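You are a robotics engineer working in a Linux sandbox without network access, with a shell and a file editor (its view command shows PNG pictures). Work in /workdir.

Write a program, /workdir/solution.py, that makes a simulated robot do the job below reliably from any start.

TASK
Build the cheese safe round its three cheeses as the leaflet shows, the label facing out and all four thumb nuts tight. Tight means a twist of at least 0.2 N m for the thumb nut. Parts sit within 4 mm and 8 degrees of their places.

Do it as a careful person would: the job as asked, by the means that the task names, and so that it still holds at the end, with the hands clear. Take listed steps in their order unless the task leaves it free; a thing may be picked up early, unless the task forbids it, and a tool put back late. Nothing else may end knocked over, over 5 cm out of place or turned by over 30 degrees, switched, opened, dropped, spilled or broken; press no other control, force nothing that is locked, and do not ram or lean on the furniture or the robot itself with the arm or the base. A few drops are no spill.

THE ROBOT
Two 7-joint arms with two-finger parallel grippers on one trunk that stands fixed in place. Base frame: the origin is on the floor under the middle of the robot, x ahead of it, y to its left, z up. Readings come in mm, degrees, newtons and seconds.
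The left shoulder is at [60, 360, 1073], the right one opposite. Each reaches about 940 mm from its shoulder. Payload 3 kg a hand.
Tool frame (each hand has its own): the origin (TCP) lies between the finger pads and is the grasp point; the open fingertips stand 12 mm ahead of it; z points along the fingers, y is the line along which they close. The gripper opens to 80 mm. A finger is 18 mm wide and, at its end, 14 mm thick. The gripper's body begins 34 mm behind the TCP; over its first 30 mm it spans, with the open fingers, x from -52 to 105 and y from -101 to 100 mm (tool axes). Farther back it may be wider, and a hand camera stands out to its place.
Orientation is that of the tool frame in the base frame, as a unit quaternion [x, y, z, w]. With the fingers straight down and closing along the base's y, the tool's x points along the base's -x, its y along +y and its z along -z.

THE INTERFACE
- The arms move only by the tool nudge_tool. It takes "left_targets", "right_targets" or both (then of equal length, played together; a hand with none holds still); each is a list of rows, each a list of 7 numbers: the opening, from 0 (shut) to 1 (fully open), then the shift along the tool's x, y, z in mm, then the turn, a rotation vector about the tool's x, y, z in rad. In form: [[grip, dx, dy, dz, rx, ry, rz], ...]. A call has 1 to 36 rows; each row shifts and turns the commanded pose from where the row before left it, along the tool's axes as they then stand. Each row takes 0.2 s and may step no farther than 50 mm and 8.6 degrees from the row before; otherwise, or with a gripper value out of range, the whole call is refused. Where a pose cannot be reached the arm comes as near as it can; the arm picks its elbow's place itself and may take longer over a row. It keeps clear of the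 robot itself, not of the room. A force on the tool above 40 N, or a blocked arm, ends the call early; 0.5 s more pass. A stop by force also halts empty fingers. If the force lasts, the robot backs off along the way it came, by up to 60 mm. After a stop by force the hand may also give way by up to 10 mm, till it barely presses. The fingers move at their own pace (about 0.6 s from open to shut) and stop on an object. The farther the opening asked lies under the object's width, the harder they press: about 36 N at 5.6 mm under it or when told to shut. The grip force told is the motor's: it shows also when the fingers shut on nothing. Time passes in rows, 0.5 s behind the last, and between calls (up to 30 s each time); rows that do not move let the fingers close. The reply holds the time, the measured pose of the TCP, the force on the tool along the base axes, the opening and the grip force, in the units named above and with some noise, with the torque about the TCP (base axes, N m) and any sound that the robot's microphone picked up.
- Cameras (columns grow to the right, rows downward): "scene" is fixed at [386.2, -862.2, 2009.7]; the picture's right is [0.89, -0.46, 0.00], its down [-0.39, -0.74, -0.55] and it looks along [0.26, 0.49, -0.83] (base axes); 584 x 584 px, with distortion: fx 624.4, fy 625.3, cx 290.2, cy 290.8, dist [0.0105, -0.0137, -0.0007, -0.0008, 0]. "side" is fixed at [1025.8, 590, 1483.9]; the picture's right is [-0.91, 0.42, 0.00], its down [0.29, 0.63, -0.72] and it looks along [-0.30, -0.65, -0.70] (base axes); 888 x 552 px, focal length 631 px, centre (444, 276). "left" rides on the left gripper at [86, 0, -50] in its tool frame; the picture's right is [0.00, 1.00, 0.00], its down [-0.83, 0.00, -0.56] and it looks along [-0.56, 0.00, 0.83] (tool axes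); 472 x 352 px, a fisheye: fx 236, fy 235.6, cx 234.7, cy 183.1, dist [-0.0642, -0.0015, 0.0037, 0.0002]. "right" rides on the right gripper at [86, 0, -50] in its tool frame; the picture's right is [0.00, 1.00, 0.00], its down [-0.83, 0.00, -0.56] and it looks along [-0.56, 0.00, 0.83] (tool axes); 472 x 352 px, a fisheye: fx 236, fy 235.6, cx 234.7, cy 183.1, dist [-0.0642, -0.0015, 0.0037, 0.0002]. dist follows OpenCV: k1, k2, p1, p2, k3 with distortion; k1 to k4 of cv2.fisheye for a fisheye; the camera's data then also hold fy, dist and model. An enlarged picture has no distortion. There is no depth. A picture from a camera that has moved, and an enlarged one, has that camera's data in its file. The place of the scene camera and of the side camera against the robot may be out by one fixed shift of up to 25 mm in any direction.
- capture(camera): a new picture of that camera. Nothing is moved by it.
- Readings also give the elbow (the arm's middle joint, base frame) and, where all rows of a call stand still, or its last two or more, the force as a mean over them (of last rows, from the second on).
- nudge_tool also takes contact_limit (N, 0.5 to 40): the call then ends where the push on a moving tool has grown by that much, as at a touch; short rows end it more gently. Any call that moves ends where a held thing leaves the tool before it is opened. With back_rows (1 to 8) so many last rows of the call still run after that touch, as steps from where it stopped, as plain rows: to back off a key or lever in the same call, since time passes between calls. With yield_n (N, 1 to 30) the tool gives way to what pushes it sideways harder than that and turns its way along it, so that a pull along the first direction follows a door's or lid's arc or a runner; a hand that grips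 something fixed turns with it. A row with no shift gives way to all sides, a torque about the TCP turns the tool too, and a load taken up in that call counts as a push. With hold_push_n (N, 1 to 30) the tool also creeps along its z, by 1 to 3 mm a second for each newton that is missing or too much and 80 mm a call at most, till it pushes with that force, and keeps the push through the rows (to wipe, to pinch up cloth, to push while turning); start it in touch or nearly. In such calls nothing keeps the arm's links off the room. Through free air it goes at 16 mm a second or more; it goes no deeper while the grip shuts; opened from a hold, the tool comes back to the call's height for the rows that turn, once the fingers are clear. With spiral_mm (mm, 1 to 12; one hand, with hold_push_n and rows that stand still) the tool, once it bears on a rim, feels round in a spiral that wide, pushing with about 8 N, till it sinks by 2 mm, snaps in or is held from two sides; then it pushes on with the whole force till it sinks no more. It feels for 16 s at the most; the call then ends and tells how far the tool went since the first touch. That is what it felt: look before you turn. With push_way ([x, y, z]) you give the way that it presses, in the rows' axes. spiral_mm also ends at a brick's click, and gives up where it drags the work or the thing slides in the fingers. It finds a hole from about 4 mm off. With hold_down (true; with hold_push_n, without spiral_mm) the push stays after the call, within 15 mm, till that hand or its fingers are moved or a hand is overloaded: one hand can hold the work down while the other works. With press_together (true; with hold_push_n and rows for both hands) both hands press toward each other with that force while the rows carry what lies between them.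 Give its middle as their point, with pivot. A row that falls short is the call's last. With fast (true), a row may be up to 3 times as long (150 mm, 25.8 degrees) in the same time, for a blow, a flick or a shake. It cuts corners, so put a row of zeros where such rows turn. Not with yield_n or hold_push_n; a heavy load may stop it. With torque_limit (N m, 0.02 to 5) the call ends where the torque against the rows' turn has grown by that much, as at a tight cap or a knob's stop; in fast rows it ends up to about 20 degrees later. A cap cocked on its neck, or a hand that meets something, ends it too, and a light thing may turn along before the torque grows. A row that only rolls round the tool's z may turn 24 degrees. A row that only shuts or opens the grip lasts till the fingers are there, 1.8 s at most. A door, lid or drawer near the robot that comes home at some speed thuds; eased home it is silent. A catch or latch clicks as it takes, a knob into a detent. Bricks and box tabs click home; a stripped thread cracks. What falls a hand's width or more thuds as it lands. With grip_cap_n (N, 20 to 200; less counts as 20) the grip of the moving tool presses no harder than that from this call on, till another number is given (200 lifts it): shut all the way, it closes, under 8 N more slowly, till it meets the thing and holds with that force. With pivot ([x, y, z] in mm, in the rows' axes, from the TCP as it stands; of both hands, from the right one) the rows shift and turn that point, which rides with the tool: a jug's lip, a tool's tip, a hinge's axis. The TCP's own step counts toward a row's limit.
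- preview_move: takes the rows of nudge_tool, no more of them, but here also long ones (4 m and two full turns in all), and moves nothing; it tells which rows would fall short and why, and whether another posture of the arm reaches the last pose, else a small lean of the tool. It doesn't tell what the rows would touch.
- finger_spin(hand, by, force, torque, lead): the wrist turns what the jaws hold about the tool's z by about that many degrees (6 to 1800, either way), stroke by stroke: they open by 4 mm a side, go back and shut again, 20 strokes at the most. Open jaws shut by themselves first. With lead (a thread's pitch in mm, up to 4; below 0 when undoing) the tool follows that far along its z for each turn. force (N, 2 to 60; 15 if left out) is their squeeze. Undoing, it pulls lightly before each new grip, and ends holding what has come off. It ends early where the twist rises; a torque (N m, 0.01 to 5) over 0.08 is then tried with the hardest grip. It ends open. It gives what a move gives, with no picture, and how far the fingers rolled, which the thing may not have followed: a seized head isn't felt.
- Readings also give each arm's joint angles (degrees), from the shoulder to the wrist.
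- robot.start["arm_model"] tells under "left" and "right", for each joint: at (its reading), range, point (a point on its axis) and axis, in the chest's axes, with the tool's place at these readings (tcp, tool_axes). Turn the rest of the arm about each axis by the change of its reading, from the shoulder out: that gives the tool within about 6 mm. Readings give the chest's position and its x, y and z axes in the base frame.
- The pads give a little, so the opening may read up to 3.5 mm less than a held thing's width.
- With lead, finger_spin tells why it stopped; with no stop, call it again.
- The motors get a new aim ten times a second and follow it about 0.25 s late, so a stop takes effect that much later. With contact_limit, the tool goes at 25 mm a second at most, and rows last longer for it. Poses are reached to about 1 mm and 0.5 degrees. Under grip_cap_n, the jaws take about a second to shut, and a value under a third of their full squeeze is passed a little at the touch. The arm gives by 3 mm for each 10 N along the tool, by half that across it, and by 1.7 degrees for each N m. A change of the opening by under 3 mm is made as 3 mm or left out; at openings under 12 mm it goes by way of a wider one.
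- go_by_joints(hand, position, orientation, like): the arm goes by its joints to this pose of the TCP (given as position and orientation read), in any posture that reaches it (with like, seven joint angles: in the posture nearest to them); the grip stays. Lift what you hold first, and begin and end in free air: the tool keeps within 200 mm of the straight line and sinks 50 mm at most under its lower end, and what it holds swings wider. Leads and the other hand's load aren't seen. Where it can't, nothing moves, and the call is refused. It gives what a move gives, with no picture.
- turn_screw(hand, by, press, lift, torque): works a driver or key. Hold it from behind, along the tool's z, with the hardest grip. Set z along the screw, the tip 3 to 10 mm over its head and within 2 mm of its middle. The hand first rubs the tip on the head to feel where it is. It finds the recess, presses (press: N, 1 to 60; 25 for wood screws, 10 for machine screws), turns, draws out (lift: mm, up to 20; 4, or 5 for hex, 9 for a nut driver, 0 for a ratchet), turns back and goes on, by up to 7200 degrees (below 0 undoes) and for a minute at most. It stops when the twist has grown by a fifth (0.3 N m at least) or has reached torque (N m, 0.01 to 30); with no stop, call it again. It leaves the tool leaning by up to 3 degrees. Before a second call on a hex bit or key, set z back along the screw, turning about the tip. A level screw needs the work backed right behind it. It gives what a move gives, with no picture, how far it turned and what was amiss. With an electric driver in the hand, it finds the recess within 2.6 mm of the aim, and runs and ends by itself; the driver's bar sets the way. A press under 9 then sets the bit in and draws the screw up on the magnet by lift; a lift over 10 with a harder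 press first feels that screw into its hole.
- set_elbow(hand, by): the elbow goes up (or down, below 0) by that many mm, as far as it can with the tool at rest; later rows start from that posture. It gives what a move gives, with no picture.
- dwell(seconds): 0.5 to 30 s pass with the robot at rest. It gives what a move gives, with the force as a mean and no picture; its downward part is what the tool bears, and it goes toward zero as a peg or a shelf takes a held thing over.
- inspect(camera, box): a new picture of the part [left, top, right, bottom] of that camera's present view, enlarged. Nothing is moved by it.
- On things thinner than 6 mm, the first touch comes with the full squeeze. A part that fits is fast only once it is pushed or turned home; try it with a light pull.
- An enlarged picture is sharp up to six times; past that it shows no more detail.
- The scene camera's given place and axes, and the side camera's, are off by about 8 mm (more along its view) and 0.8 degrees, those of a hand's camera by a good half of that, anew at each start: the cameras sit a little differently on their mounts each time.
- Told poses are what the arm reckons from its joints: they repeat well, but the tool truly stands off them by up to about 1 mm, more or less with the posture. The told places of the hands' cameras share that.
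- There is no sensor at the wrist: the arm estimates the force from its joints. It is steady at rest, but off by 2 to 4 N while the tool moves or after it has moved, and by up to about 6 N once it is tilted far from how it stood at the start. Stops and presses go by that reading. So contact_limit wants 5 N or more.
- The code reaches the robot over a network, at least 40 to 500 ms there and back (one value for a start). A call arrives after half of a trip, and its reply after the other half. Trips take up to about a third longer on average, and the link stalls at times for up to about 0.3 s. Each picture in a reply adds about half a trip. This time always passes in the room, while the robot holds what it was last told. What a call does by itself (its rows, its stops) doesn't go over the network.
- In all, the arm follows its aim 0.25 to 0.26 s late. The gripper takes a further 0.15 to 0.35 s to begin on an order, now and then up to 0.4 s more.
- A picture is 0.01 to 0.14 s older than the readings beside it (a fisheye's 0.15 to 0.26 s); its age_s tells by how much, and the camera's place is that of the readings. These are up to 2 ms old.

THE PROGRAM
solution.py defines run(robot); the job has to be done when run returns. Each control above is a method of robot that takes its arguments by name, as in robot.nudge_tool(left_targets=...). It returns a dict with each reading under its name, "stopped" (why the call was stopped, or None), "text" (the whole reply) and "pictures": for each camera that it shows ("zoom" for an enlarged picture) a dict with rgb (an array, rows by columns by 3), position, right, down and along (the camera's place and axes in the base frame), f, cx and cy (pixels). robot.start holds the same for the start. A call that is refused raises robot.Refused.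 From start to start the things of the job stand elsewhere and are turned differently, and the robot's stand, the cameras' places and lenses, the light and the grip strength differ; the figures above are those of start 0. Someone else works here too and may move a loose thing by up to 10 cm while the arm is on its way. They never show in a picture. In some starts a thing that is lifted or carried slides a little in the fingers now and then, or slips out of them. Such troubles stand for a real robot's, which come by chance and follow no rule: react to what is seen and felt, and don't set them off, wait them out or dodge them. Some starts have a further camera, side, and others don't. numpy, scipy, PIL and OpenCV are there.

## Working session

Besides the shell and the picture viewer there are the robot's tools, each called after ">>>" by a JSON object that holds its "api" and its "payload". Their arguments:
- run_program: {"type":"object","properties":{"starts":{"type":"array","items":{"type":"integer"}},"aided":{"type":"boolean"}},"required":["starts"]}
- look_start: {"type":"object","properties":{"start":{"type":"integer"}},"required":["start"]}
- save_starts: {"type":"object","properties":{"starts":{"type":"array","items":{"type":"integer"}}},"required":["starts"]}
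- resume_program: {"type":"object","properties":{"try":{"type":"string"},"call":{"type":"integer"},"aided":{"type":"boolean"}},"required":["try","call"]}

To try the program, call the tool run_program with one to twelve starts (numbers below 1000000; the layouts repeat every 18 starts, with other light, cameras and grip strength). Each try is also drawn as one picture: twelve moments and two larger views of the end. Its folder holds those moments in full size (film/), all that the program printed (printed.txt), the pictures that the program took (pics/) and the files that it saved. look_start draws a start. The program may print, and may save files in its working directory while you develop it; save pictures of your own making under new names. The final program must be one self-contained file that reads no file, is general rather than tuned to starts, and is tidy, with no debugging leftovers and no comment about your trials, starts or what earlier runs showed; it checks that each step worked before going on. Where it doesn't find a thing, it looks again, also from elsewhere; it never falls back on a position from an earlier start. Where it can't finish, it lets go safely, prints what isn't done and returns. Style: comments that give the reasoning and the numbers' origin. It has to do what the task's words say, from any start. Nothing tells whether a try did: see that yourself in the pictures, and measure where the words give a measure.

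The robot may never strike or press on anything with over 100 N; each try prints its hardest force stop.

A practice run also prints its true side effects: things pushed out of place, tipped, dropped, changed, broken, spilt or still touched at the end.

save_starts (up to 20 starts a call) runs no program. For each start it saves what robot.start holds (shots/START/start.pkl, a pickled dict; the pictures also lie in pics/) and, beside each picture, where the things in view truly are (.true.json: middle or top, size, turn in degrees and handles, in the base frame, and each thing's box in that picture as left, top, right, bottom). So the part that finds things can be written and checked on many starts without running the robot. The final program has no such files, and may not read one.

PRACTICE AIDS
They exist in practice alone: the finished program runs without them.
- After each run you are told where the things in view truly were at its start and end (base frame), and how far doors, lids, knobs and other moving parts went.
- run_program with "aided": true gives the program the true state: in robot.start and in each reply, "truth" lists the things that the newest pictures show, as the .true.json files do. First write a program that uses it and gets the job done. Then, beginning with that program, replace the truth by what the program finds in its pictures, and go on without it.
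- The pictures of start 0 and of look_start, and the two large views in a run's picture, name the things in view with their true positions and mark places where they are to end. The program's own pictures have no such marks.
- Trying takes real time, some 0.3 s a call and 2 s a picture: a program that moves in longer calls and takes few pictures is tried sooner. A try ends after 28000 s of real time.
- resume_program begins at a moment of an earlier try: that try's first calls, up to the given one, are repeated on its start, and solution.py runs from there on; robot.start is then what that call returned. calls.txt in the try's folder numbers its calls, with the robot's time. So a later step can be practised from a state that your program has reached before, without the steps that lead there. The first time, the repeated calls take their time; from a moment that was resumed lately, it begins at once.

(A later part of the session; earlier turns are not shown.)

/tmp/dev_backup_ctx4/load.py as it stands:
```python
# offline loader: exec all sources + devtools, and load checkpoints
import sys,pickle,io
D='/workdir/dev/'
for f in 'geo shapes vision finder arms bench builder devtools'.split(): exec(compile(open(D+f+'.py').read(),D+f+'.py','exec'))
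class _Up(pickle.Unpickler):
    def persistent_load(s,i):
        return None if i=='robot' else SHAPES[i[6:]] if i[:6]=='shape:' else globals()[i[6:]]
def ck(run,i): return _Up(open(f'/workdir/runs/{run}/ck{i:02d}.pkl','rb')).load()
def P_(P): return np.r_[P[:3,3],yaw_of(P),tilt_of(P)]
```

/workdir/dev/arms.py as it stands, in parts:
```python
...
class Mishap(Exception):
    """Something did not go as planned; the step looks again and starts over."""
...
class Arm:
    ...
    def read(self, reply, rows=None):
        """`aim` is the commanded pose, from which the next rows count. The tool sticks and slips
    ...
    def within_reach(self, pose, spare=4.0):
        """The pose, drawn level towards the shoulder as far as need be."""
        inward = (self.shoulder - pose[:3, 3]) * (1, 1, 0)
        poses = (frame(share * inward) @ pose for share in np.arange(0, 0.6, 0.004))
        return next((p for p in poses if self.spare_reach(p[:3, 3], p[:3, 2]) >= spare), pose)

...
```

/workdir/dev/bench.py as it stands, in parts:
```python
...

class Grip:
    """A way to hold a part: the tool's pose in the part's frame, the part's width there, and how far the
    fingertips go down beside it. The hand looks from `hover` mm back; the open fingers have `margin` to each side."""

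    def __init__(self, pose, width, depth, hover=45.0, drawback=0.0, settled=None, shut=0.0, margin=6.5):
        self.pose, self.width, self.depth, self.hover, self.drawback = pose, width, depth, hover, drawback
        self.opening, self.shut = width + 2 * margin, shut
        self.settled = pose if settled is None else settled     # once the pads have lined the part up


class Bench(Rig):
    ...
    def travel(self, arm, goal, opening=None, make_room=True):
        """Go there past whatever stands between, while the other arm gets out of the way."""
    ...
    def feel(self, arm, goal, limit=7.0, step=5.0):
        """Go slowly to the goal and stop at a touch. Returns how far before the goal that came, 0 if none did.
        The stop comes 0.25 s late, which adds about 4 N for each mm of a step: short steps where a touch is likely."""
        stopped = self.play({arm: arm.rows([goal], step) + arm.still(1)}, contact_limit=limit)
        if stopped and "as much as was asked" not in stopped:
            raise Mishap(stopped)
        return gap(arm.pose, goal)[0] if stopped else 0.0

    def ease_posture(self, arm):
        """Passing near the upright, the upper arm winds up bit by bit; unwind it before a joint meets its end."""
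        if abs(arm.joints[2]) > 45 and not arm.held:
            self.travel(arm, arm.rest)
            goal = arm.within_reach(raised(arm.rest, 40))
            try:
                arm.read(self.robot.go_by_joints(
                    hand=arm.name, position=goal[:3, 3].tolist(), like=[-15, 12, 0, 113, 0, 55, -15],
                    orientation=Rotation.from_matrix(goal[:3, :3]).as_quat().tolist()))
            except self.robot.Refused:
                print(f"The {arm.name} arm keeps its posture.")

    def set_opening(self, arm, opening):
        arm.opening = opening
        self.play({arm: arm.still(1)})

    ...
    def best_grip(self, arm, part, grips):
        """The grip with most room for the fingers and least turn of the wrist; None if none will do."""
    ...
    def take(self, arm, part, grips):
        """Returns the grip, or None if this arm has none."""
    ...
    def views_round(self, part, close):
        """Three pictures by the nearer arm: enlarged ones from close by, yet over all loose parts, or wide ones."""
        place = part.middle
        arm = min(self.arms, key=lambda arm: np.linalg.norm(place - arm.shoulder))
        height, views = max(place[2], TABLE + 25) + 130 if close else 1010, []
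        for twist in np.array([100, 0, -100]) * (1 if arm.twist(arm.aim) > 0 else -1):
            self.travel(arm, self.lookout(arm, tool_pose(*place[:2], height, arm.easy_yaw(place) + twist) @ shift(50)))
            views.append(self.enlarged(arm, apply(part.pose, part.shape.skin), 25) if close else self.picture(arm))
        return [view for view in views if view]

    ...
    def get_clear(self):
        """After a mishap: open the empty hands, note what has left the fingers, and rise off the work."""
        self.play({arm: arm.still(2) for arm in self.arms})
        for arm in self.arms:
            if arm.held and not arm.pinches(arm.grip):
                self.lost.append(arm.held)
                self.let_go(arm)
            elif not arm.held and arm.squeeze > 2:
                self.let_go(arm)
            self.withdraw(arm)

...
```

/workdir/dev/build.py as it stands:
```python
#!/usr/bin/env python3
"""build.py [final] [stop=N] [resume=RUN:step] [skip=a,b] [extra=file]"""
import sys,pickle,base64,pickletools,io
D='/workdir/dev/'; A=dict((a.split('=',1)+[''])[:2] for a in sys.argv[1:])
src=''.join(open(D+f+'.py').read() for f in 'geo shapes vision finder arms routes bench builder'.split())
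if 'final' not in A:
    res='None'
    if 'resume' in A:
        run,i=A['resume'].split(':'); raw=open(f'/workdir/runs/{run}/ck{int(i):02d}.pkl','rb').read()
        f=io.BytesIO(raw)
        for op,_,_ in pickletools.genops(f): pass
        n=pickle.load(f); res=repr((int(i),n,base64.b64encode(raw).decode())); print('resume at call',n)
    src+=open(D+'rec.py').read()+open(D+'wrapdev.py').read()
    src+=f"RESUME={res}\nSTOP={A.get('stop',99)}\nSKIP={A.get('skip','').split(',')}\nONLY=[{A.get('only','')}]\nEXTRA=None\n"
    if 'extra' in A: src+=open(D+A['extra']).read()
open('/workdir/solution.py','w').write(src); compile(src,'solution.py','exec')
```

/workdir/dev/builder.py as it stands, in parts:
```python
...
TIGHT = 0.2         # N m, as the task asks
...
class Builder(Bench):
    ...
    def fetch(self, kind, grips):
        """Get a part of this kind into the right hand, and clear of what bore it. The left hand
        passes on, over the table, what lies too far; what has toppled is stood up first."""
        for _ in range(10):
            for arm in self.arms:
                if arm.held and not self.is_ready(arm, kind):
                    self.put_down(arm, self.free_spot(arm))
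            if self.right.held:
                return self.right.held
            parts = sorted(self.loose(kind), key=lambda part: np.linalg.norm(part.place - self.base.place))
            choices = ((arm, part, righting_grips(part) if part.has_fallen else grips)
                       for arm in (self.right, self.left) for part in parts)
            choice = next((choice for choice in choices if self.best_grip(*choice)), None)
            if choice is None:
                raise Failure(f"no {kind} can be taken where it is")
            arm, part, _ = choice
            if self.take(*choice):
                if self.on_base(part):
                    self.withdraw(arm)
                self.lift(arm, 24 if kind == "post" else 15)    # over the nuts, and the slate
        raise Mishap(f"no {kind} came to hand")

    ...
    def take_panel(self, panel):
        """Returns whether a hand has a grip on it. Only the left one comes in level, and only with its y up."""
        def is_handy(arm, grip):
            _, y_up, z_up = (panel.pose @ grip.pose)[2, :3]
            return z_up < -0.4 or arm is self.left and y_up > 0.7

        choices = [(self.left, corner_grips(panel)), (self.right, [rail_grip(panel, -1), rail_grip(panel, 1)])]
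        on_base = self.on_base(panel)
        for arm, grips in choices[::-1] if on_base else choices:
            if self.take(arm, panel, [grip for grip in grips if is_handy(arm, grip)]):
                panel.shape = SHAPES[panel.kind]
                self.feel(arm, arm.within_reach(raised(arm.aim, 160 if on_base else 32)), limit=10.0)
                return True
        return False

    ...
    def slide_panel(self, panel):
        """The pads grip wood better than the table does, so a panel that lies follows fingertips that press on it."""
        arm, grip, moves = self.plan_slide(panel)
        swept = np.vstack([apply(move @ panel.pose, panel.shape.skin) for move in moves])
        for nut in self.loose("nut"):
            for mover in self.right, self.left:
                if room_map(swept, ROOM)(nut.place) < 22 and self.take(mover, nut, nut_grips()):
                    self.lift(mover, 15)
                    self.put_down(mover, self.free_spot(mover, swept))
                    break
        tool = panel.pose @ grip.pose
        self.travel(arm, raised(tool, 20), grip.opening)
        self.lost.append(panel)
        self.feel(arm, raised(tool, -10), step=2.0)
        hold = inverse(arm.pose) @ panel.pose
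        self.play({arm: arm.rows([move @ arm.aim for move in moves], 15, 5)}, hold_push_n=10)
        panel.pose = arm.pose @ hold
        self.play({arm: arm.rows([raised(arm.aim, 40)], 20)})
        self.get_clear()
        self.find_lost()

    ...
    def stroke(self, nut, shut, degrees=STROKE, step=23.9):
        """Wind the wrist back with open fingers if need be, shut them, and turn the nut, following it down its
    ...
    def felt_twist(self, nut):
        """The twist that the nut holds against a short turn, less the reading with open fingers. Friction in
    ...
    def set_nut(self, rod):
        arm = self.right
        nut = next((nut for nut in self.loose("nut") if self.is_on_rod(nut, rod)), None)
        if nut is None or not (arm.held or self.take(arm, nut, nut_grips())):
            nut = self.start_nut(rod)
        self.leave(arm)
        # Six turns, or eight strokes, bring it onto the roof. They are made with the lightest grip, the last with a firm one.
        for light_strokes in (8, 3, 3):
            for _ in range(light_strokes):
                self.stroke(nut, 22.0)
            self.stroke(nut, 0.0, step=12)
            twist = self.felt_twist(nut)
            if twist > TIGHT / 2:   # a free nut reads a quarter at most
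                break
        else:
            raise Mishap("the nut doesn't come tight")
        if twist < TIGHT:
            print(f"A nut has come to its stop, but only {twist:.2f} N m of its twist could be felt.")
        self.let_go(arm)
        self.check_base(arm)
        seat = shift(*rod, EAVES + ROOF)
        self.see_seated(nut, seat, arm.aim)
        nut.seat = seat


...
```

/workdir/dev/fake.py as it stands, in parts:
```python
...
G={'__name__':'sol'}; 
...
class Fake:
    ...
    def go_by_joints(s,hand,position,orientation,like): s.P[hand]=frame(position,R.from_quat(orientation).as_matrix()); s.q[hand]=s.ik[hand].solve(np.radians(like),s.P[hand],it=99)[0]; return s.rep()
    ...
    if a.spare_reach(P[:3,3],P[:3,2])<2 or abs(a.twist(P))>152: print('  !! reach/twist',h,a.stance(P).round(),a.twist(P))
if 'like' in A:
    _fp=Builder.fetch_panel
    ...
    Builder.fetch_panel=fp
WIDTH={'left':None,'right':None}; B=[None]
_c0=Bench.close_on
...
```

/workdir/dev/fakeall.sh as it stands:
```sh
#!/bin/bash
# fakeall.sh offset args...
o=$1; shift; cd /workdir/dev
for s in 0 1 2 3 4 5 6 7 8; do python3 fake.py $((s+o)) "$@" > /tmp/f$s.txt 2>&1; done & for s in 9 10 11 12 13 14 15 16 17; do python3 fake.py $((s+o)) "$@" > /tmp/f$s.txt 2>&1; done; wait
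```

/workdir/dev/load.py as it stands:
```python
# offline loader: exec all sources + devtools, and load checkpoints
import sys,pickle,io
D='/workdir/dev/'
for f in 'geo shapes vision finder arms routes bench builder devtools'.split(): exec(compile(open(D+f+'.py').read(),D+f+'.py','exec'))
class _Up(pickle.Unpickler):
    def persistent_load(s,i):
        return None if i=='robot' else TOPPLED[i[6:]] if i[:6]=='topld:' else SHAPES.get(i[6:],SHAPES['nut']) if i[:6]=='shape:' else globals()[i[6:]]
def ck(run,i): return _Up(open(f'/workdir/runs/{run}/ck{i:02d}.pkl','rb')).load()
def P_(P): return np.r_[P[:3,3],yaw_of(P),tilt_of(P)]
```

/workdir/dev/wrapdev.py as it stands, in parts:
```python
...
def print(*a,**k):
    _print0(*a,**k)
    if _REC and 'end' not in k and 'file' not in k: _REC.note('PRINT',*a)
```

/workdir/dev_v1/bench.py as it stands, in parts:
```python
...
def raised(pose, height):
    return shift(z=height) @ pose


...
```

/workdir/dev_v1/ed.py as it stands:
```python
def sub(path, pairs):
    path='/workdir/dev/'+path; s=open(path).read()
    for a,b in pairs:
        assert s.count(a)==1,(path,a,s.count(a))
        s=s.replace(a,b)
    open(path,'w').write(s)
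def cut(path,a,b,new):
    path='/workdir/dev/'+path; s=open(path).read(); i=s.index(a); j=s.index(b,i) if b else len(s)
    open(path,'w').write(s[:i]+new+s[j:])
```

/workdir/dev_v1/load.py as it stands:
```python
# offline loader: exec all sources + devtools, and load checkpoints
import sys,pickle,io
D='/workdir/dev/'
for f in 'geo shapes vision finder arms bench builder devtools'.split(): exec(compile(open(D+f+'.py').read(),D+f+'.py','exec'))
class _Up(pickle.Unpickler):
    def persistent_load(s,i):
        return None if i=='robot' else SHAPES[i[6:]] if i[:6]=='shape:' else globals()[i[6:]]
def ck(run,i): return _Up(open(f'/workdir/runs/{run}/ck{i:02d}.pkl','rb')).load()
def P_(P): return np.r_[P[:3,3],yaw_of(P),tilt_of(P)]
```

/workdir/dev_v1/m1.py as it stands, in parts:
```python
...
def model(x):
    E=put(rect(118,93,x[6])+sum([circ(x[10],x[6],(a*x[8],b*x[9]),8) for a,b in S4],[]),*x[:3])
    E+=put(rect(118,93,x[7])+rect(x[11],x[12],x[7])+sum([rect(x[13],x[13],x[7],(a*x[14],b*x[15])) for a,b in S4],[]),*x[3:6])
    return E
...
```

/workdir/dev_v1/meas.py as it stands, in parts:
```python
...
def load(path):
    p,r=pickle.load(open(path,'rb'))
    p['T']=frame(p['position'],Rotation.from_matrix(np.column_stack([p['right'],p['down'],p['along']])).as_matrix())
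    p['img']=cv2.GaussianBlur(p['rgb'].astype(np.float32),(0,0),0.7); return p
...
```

```bash
cd /workdir/dev; cat > /tmp/e.py <<'E'
exec(open('ed.py').read())
cut('bench.py','    def ease_posture(self, arm):','    def set_opening(','''    def take_posture(self, arm, posture=UPRIGHT, slack=45):
        """Passing near the upright, the upper arm winds up bit by bit, which swings the elbow to one side."""
        if abs(arm.joints[2] - posture[2]) > slack and not arm.held:
            self.travel(arm, arm.rest, make_room=False)
            goal = arm.within_reach(raised(arm.rest, 40))
            try:
                arm.read(self.robot.go_by_joints(hand=arm.name, position=goal[:3, 3].tolist(), like=posture,
                                                 orientation=Rotation.from_matrix(goal[:3, :3]).as_quat().tolist()))
            except self.robot.Refused:
                print(f"The {arm.name} arm keeps its posture.")

''')
sub('bench.py',[("""

class Grip:""","""
# Joint angles at the arms' rest, from the arm model. With the elbow upright, fingers that point forwards and down
# come in line with the forearm, where the wrist flips and runs into its ends; these keep them 15 degrees off it.
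UPRIGHT = [-15, 12, 0, 113, 0, 55, -15]
ELBOW_RIGHT = [80, 47, -90, 107, 50, 79, -45]
ELBOW_LEFT = [-81, 35, 83, 108, -37, 72, 13]


class Grip:""")])
sub('builder.py',[("""                for arm in self.arms:
                    self.ease_posture(arm)
""","""                self.take_posture(self.right)
"""),
("""            arm, part, _ = choice
""","""            arm, part, _ = choice
            self.take_posture(arm)
"""),
("""            if self.take(arm, panel, [grip for grip in grips if is_handy(arm, grip)]):
""","""            grips = [grip for grip in grips if is_handy(arm, grip)]
            if arm is self.left and self.best_grip(arm, panel, grips):
                self.take_posture(arm, ELBOW_LEFT if panel.has_fallen else ELBOW_RIGHT, slack=5)
            if self.take(arm, panel, grips):
"""),
("""        self.travel(arm, raised(tool, 20), grip.opening)
        self.lost.append(panel)
        self.feel(arm, raised(tool, -10), step=2.0)
""","""        self.take_posture(arm)
        self.travel(arm, raised(tool, 20), grip.opening)
        self.lost.append(panel)
        if not self.feel(arm, raised(tool, 6)):
            self.feel(arm, raised(tool, -10), step=1.0)
"""),
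("""        for light_strokes in (8, 3, 3):
            for _ in range(light_strokes):
                self.stroke(nut, 22.0)
            self.stroke(nut, 0.0, step=12)
            twist = self.felt_twist(nut)
            if twist > TIGHT / 2:   # a free nut reads a quarter at most
                break
        else:
            raise Mishap("the nut doesn't come tight")
""","""        twist = 0.0
        for light_strokes in (8, 2, 2):
            if twist < TIGHT:
                for _ in range(light_strokes):
                    self.stroke(nut, 22.0)
                self.stroke(nut, 0.0, step=12)
                twist = max(twist, self.felt_twist(nut))
        if twist < TIGHT / 2:   # a free nut reads a quarter at most
            raise Mishap("the nut doesn't come tight")
""")])
sub('bench.py',[("""        arm = min(self.arms, key=lambda arm: np.linalg.norm(place - arm.shoulder))
""","""        arm = min(self.arms, key=lambda arm: np.linalg.norm(place - arm.shoulder))
        self.take_posture(arm)
""")])
s=open('fake.py').read(); a=s.index("if 'like' in A:"); b=s.index("WIDTH={'left'")
open('fake.py','w').write(s[:a]+"if 'like' in A: G['ELBOW_LEFT']=eval(A['like'])\n"+s[b:])
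E
python3 /tmp/e.py; python3 build.py stop=16; for L in "[-15,12,0,113,0,55,-15]" "[-81,35,83,108,-37,72,13]" "[80,47,-90,107,50,79,-45]"; do echo $L; ./fakeall.sh 0 "like=$L" drop=panel p=0.02; cat /tmp/f?.txt /tmp/f1?.txt | grep -o "joints.*" | cut -c1-110 | head -14; cat /tmp/f?.txt /tmp/f1?.txt | grep -c "joints.*miss"; done
```

```text
[-15,12,0,113,0,55,-15]
joints left wrist [-10, 51, 34, 99, -75, 2, -1] [714, 25, 868, 93, -31, -28] short panel
joints left wrist [10, 41, 13, 93, -151, 0, 83] [690, 46, 868, 86, -24, -42] short panel
joints left miss [25, 73, -36, 43, -91, -33, 71] [760, 42, 895, 90, -45, 0] 
joints left miss [20, 75, -45, 31, -100, -33, 92] [751, 75, 905, 97, -42, 0] 
joints left miss [37, 75, -122, 49, -116, -33, 119] [640, 470, 1020, 180, 0, 0] 
joints left wrist [-8, 50, 32, 99, -78, 2, 5] [712, 25, 868, 94, -31, -28] short panel
joints left wrist [-10, 46, 33, 103, -78, 1, 6] [700, 34, 885, 94, -31, -28] 
joints left wrist [-16, 37, 35, 112, -73, 5, 6] [685, 79, 912, 101, -29, -25] 
joints left wrist [32, 40, -10, 94, -129, 1, 82] [690, 26, 868, 97, -24, -42] short panel
joints left miss [24, 77, -37, 36, -92, -33, 75] [760, 26, 879, 90, -45, 0] 
joints left miss [22, 70, -40, 44, -90, -33, 74] [751, 75, 905, 97, -42, 0] 
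joints left miss [37, 75, -122, 49, -116, -33, 119] [640, 470, 1020, 180, 0, 0] 
joints left wrist [-5, 45, 29, 99, -109, 4, 36] [689, 27, 875, 91, -28, -35] long panel
joints left wrist [-8, 50, 33, 98, -83, 4, 11] [704, 7, 868, 95, -31, -28] short panel
90
[-81,35,83,108,-37,72,13]
joints left wrist [-133, -41, 156, 95, -141, 4, 100] [684, 25, 868, 94, -21, -48] short panel
joints left miss [-153, -75, 146, 42, -92, -33, 71] [760, 26, 879, 90, -45, 0] 
joints left miss [-158, -72, 143, 40, -94, -33, 78] [751, 75, 905, 97, -42, 0] 
joints left miss [-143, -75, 58, 49, -116, -33, 119] [640, 470, 1020, 180, 0, 0] 
joints left wrist [0, 45, 19, 95, -107, -6, 34] [700, 46, 868, 87, -28, -35] short panel
joints left miss [25, 73, -36, 43, -91, -33, 71] [760, 42, 895, 90, -45, 0] 
joints left miss [20, 75, -45, 31, -100, -33, 92] [751, 75, 905, 97, -42, 0] 
joints left miss [37, 75, -122, 49, -116, -33, 119] [640, 470, 1020, 180, 0, 0] 
joints left wrist [-129, -42, 151, 97, -133, 4, 96] [682, 25, 868, 97, -21, -48] short panel
joints left wrist [-152, -46, 164, 85, -110, -25, 64] [700, 34, 885, 94, -31, -28] 
joints left wrist [-146, -40, 154, 92, -114, -27, 73] [685, 79, 912, 101, -29, -25] 
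joints left miss [-143, -75, 58, 49, -116, -33, 119] [640, 470, 1020, 180, 0, 0] 
joints left wrist [-127, -42, 149, 97, -132, 3, 97] [680, 26, 868, 98, -21, -48] short panel
joints left miss [-156, -77, 143, 36, -92, -33, 75] [760, 26, 879, 90, -45, 0] 
125
[80,47,-90,107,50,79,-45]
joints left miss [124, 99, -54, 130, 132, 2, -100] [512, 155, 808, 104, 0, -69] 
joints left miss [147, 99, -51, 115, 159, -10, -107] [484, 56, 743, 80, 0, -90] 
joints left miss [146, 99, -52, 115, 161, -9, -108] [489, 55, 743, 80, 0, -90] 
joints left miss [142, 99, -57, 113, 164, -6, -114] [516, 50, 748, 80, 0, -90] short panel
joints left miss [142, 99, -60, 118, 164, -2, -121] [516, 50, 799, 80, 0, -90] short panel
joints left miss [147, 99, -58, 124, 164, -2, -121] [492, 58, 822, 80, 0, -90] 
joints left miss [139, 99, -60, 125, 164, 0, -128] [501, 82, 834, 86, 0, -85] 
joints left wrist [141, 94, -80, 150, 59, 5, -49] [481, 75, 1060, 103, 0, -84] 
joints left wrist [118, 99, -75, 123, -84, 0, 103] [564, 55, 822, 98, -3, -83] short panel
joints left miss [27, 75, -35, 43, -91, -33, 71] [760, 26, 879, 90, -45, 0] 
joints left miss [22, 71, -37, 41, -93, -33, 77] [751, 75, 905, 97, -42, 0] 
joints left miss [37, 75, -122, 49, -116, -33, 119] [640, 470, 1020, 180, 0, 0] 
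joints left wrist [106, 65, -61, 142, 79, 0, -73] [543, 230, 874, 122, 0, -53] 
joints left miss [118, 99, -41, 120, 82, -33, -44] [488, 61, 743, 81, 0, -90] 
203
```

```bash
cd /workdir; grep -rl "preview" runs/*/calls.txt runs/*/printed.txt dev/*.py 2>/dev/null | head; grep -h -i -A2 "preview\|fall short\|falls short" runs/*/printed.txt | cut -c1-420 | head -20; cat > /tmp/j2.py <<'E'
exec(open('/workdir/dev/load.py').read())
def records(d):
    with open(d+'/record.pkl','rb') as f:
        while True:
            try: yield pickle.load(f)
            except EOFError: return
for i,(n,kw,r) in enumerate(records('/workdir/runs/016_start24')):
    if i in(229,231): print([ (k,r[k]) for k in r if k[:4] not in('left','righ','text','pict','ches') or 'reach' in k])
for i,(n,kw,r) in enumerate(records('/workdir/runs/016_start18')):
    if i in(594,595,509,508): print(i,n,r['clock'],len(kw.get('left_targets',[])),[ (k,r[k]) for k in r if k[:4] not in('left','righ','text','pict','ches') or 'reach' in k])
E
python3 /tmp/j2.py
```

```text
runs/003_start0/calls.txt
dev/e1.py
{'stopped': None, 'text': 'right hand would fall short: row 1 (row 1: the arm is stretched; short by 88.0 mm and 0.0 degrees; no clear posture reaches the last pose from here)', 'right hand would fall short': 'row 1 (row 1: the arm is stretched; short by 88.0 mm and 0.0 degrees; no clear posture reaches the last pose from here)', 'pictures': {}}
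move right [ 600. -300. 1000.] err [ 1.6  0.4 -1.6] [-0.   -0.11  0.11] F [-0.2, -0.2, 0.2] w 80.0 0.1 None q [4.0, 4.3, 2.4, 124.5, -0.2, 51.1, 6.5] t 17.2
move left [680. 131. 960.] err [ 0.4 -0.3  0.6] [0.11 0.11 0.11] F [-1.5, 0.4, -0.2] w 80.0 0.2 None q [11.8, 26.3, 9.7, 99.1, -5.3, 55.3, 23.7] t 18.8
[('stopped', 'stopped in row 36 (left hand): the arm was blocked; the commanded pose is now the measured one'), ('clock', 461.3), ('stops so far', 1), ('stopped in row 36 (left hand)', 'the arm was blocked; the commanded pose is now the measured one')]
[('stopped', None), ('clock', 464.0), ('left hand out of reach, approached as far as the arm can', 'row 2 (row 2: joint 5, 6 at its end (1 is at the shoulder); short by 14.0 mm and 6.0 degrees)'), ('stops so far', 1)]
508 nudge_tool 894.0 20 [('stopped', None), ('clock', 894.0)]
509 go_by_joints 897.3 0 [('stopped', None), ('clock', 897.3)]Traceback (most recent call last):
  File "/tmp/j2.py", line 10, in <module>
    if i in(594,595,509,508): print(i,n,r['clock'],len(kw.get('left_targets',[])),[ (k,r[k]) for k in r if k[:4] not in('left','righ','text','pict','ches') or 'reach' in k])
                                        ~^^^^^^^^^
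KeyError: 'clock'
```

```bash
cd /workdir/dev; sed -n 55,124p shapes.py; grep -n "def nearest_box" -A14 geo.py; cat f1.py
```

```text
        directions.append(np.tile((b - a) / length, (count, 1)))
    return np.vstack(points), np.vstack(directions)


def lattice(low, high, spacing):
    ticks = [np.linspace(a, b, int(np.ceil((b - a) / spacing)) + 1) for a, b in zip(low, high)]
    return np.stack(np.meshgrid(*ticks, indexing="ij"), -1).reshape(-1, len(ticks))


def skin_of(boxes, rounds=(), spacing=7.0):
    """Points on the faces of boxes and turned bodies; they stand for them in clearance checks."""
    points = []
    for low, high in boxes:
        inner = lattice(low, high, spacing)
        points.append(inner[(np.isclose(inner, low) | np.isclose(inner, high)).any(1)])
    for x, y, profile in rounds:
        line = np.array([(0, profile[0][1]), *profile, (0, profile[-1][1])])
        for a, b in zip(line, line[1:]):
            points += [[(x + r * np.cos(angle), y + r * np.sin(angle), z) for angle in np.arange(0, 6.28, 6.28 / int(r + 2))]
                       for r, z in np.linspace(a, b, int(np.linalg.norm(b - a) / spacing) + 2)[1:]]
    return np.vstack(points)


class Shape:
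    """Boxes hide things and are in the way, edges are what a picture shows.
    Rounds are turned bodies (x, y, [(radius, z), ...]), seen by their outline.
    `face_edges` lie on a thin part's faces and run together when it is seen edge-on.
    `top` is the height of the face seen from above, `bore` the radius kept
    clear of its dark middle, `period` the turn after which it looks the same."""

    def __init__(self, boxes=(), edges=(), rounds=(), face_edges=(), spacing=5.0,
                 top=None, colour=None, bore=0.0, period=180):
        self.boxes = np.array(boxes, float).reshape(-1, 2, 3)
        self.points, self.directions = along_edges(edges, spacing)
        self.on_faces = along_edges(face_edges, spacing)
        self.spacing, self.top, self.colour, self.bore, self.period = spacing, top, colour, bore, period
        angles = np.arange(40) * np.pi / 20
        self.rounds = [np.array([(x + r * np.cos(a), y + r * np.sin(a), z)
                                 for r, z in profile for a in angles]) for x, y, profile in rounds]
        around = [(body.min(0), body.max(0)) for body in self.rounds]
        self.bulk = np.array(list(self.boxes) + around)
        self.low, self.high = self.bulk[:, 0].min(0), self.bulk[:, 1].max(0)
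        self.skin = skin_of(self.boxes, rounds)
        self.hull = np.vstack([corners(*box) for box in self.boxes] + self.rounds)
        self.middle = UP * self.high[2] / 2
        self.is_round = not len(self.boxes)

    def resting(self, attitude):
        """Turned like this, with its middle over the origin and its lowest point on the plane."""
        x, y, _ = apply(attitude, self.middle)
        return shift(-x, -y, -apply(attitude, self.hull)[:, 2].min()) @ attitude

    def seen_from(self, eye):
        """Edge points and directions for an eye at this place of the shape's frame."""
        points, directions = [self.points], [self.directions]
        if abs(eye[1]) > 25:
            points.append(self.on_faces[0])
            directions.append(self.on_faces[1])
        for body in self.rounds:
            rays = body - eye
            ahead = rays.mean(0) / np.linalg.norm(rays.mean(0))
            across = np.linalg.svd(ahead[None])[2][1:]
            flat = rays @ across.T / np.maximum(rays @ ahead, 1.0)[:, None]
            rim = body[cv2.convexHull((1000 * flat).astype(np.float32), returnPoints=False)[:, 0]]
            more = along_edges(list(zip(rim, np.roll(rim, -1, 0))), self.spacing)
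            points.append(more[0])
            directions.append(more[1])
        return np.vstack(points), np.vstack(directions)


85:def nearest_box(points, boxes, most):
86-    """The least distance from the points to the boxes, below 0 if one lies inside, `most` at most."""
87-    points = points[((points > boxes[:, 0].min(0) - most) & (points < boxes[:, 1].max(0) + most)).all(1)]
88-    outside = np.maximum(boxes[:, 0] - points[:, None], points[:, None] - boxes[:, 1])
89-    return (np.linalg.norm(np.maximum(outside, 0), axis=2) + np.minimum(outside.max(2), 0)).min(initial=most)
exec(open('/workdir/dev/load.py').read())
CASES=[('015_start0',21,'goat cheese',(72,74,76),(78,80),(767,-212)),('015_start0',21,'ashed cheese',(90,92,94),(96,98),(790,-127)),
('015_start5',21,'goat cheese',(77,79,81),(83,85),(782,-221)),
('015_start5',21,'nut',(117,119,121),(123,125),(733,-309)),('015_start5',21,'post',(149,151,153),(155,157),(759,-161)),('015_start5',21,'post',(180,182,184),(186,188),(740,-35)),
('015_start2',21,'labelled panel',(73,75,77),(79,),(759,-155)),('015_start2',21,'short panel',(107,109,111),(113,),(750,50)),
('015_start4',21,'labelled panel',(71,73,75),(77,),(726,-87)),('015_start4',21,'short panel',(105,107,109),(111,),(739,21))]
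def refresh(b):
    for p in b.parts: p.shape=SHAPES[p.kind]
ims=[]
for k,(run,i,kind,far,near,at) in enumerate(CASES):
    if len(sys.argv)>1 and str(k) not in sys.argv[1:]: continue
    b=ck(run,i); cams={a.name:a.camera for a in b.arms}
    V=views_of('/workdir/runs/'+run,cams,set(far+near)|{x-1 for x in far+near}); 
    F=[V[j] for j in far]; N=[V[j] for j in near]
    others=[p for p in b.parts if p.kind!=kind]; at=np.array(at,float)+(20,-15); t=time.time()
    lies=[(SHAPES[kind],np.eye(4))]
    if kind=='post' or 'panel' in kind: sh=TOPPLED[kind]; lies.append((sh,sh.resting(turn('x',90))))
    C=[(Part(kind,p,shape=sh),s,h) for sh,a in lies for h in (0,16) for p,s in candidates(F,sh,at-150,at+150,4,raised(a,h))]
    C.sort(key=lambda c:-c[1]); print('==',k,run,kind,at-(20,-15),'%.1fs'%(time.time()-t))
    for g,s,h in C[:2]:
        t=time.time(); p,sup=make_out(g,F,others,{ground_at(g.middle,others)})
        line='  %.3f h%d %s fallen=%d -> %s %s sup %.2f %.1fs'%(s,h,g.middle,g.has_fallen,p.middle,P_(p.pose)[3:],sup,time.time()-t)
        if np.linalg.norm(p.middle[:2]-at+(20,-15))<12:
            p,sup=make_out(p,F+N if len(N)<2 else N,others,{ground_at(p.middle,others)}); line+=' near %s %s %.2f'%(p.middle,P_(p.pose)[3:],sup); last=overlay(N[0],[p],others)
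        print(line)
    ims.append(cv2.resize(last,(350,350)))
sheet(ims,'/tmp/a.png',4)
```

```bash
cd /workdir; ls; ls dev; wc -l dev/*.py
```

```text
dev
dev_v1
pics
runs
shots
solution.py
start0
arms.py
bench.py
build.py
builder.py
devtools.py
e1.py
e2.py
e3.py
e4.py
e5.py
ed.py
f1.py
fake.py
fakeall.sh
finder.py
fsum.sh
geo.py
ik.py
lg
lib0.py
load.py
m1.py
m2.py
m3.py
m4.py
m5.py
meas.py
mont.py
pics.py
rec.py
routes.py
rs.py
shapes.py
t1.py
t2.py
t3.py
t4.py
t5.py
t6.py
t7.py
v1.py
v2.py
v3.py
v4.py
v5.py
vision.py
wrapdev.py
x1.py
x2.py
x3.py
x4.py
x4t.py
   168 dev/arms.py
   373 dev/bench.py
    16 dev/build.py
   814 dev/builder.py
    51 dev/devtools.py
    30 dev/e1.py
    42 dev/e2.py
    15 dev/e3.py
    28 dev/e4.py
    20 dev/e5.py
     9 dev/ed.py
    27 dev/f1.py
   116 dev/fake.py
   258 dev/finder.py
    89 dev/geo.py
    22 dev/ik.py
    56 dev/lib0.py
     9 dev/load.py
     9 dev/m1.py
    23 dev/m2.py
    33 dev/m3.py
    17 dev/m4.py
    17 dev/m5.py
    65 dev/meas.py
    13 dev/mont.py
     7 dev/pics.py
    23 dev/rec.py
   149 dev/routes.py
    24 dev/rs.py
   272 dev/shapes.py
     6 dev/t1.py
    12 dev/t2.py
     6 dev/t3.py
    18 dev/t4.py
    19 dev/t5.py
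    17 dev/t6.py
    12 dev/t7.py
    26 dev/v1.py
    31 dev/v2.py
    39 dev/v3.py
    25 dev/v4.py
    13 dev/v5.py
   400 dev/vision.py
   103 dev/wrapdev.py
     6 dev/x1.py
    52 dev/x2.py
    17 dev/x3.py
   139 dev/x4.py
   139 dev/x4t.py
  3875 total
```

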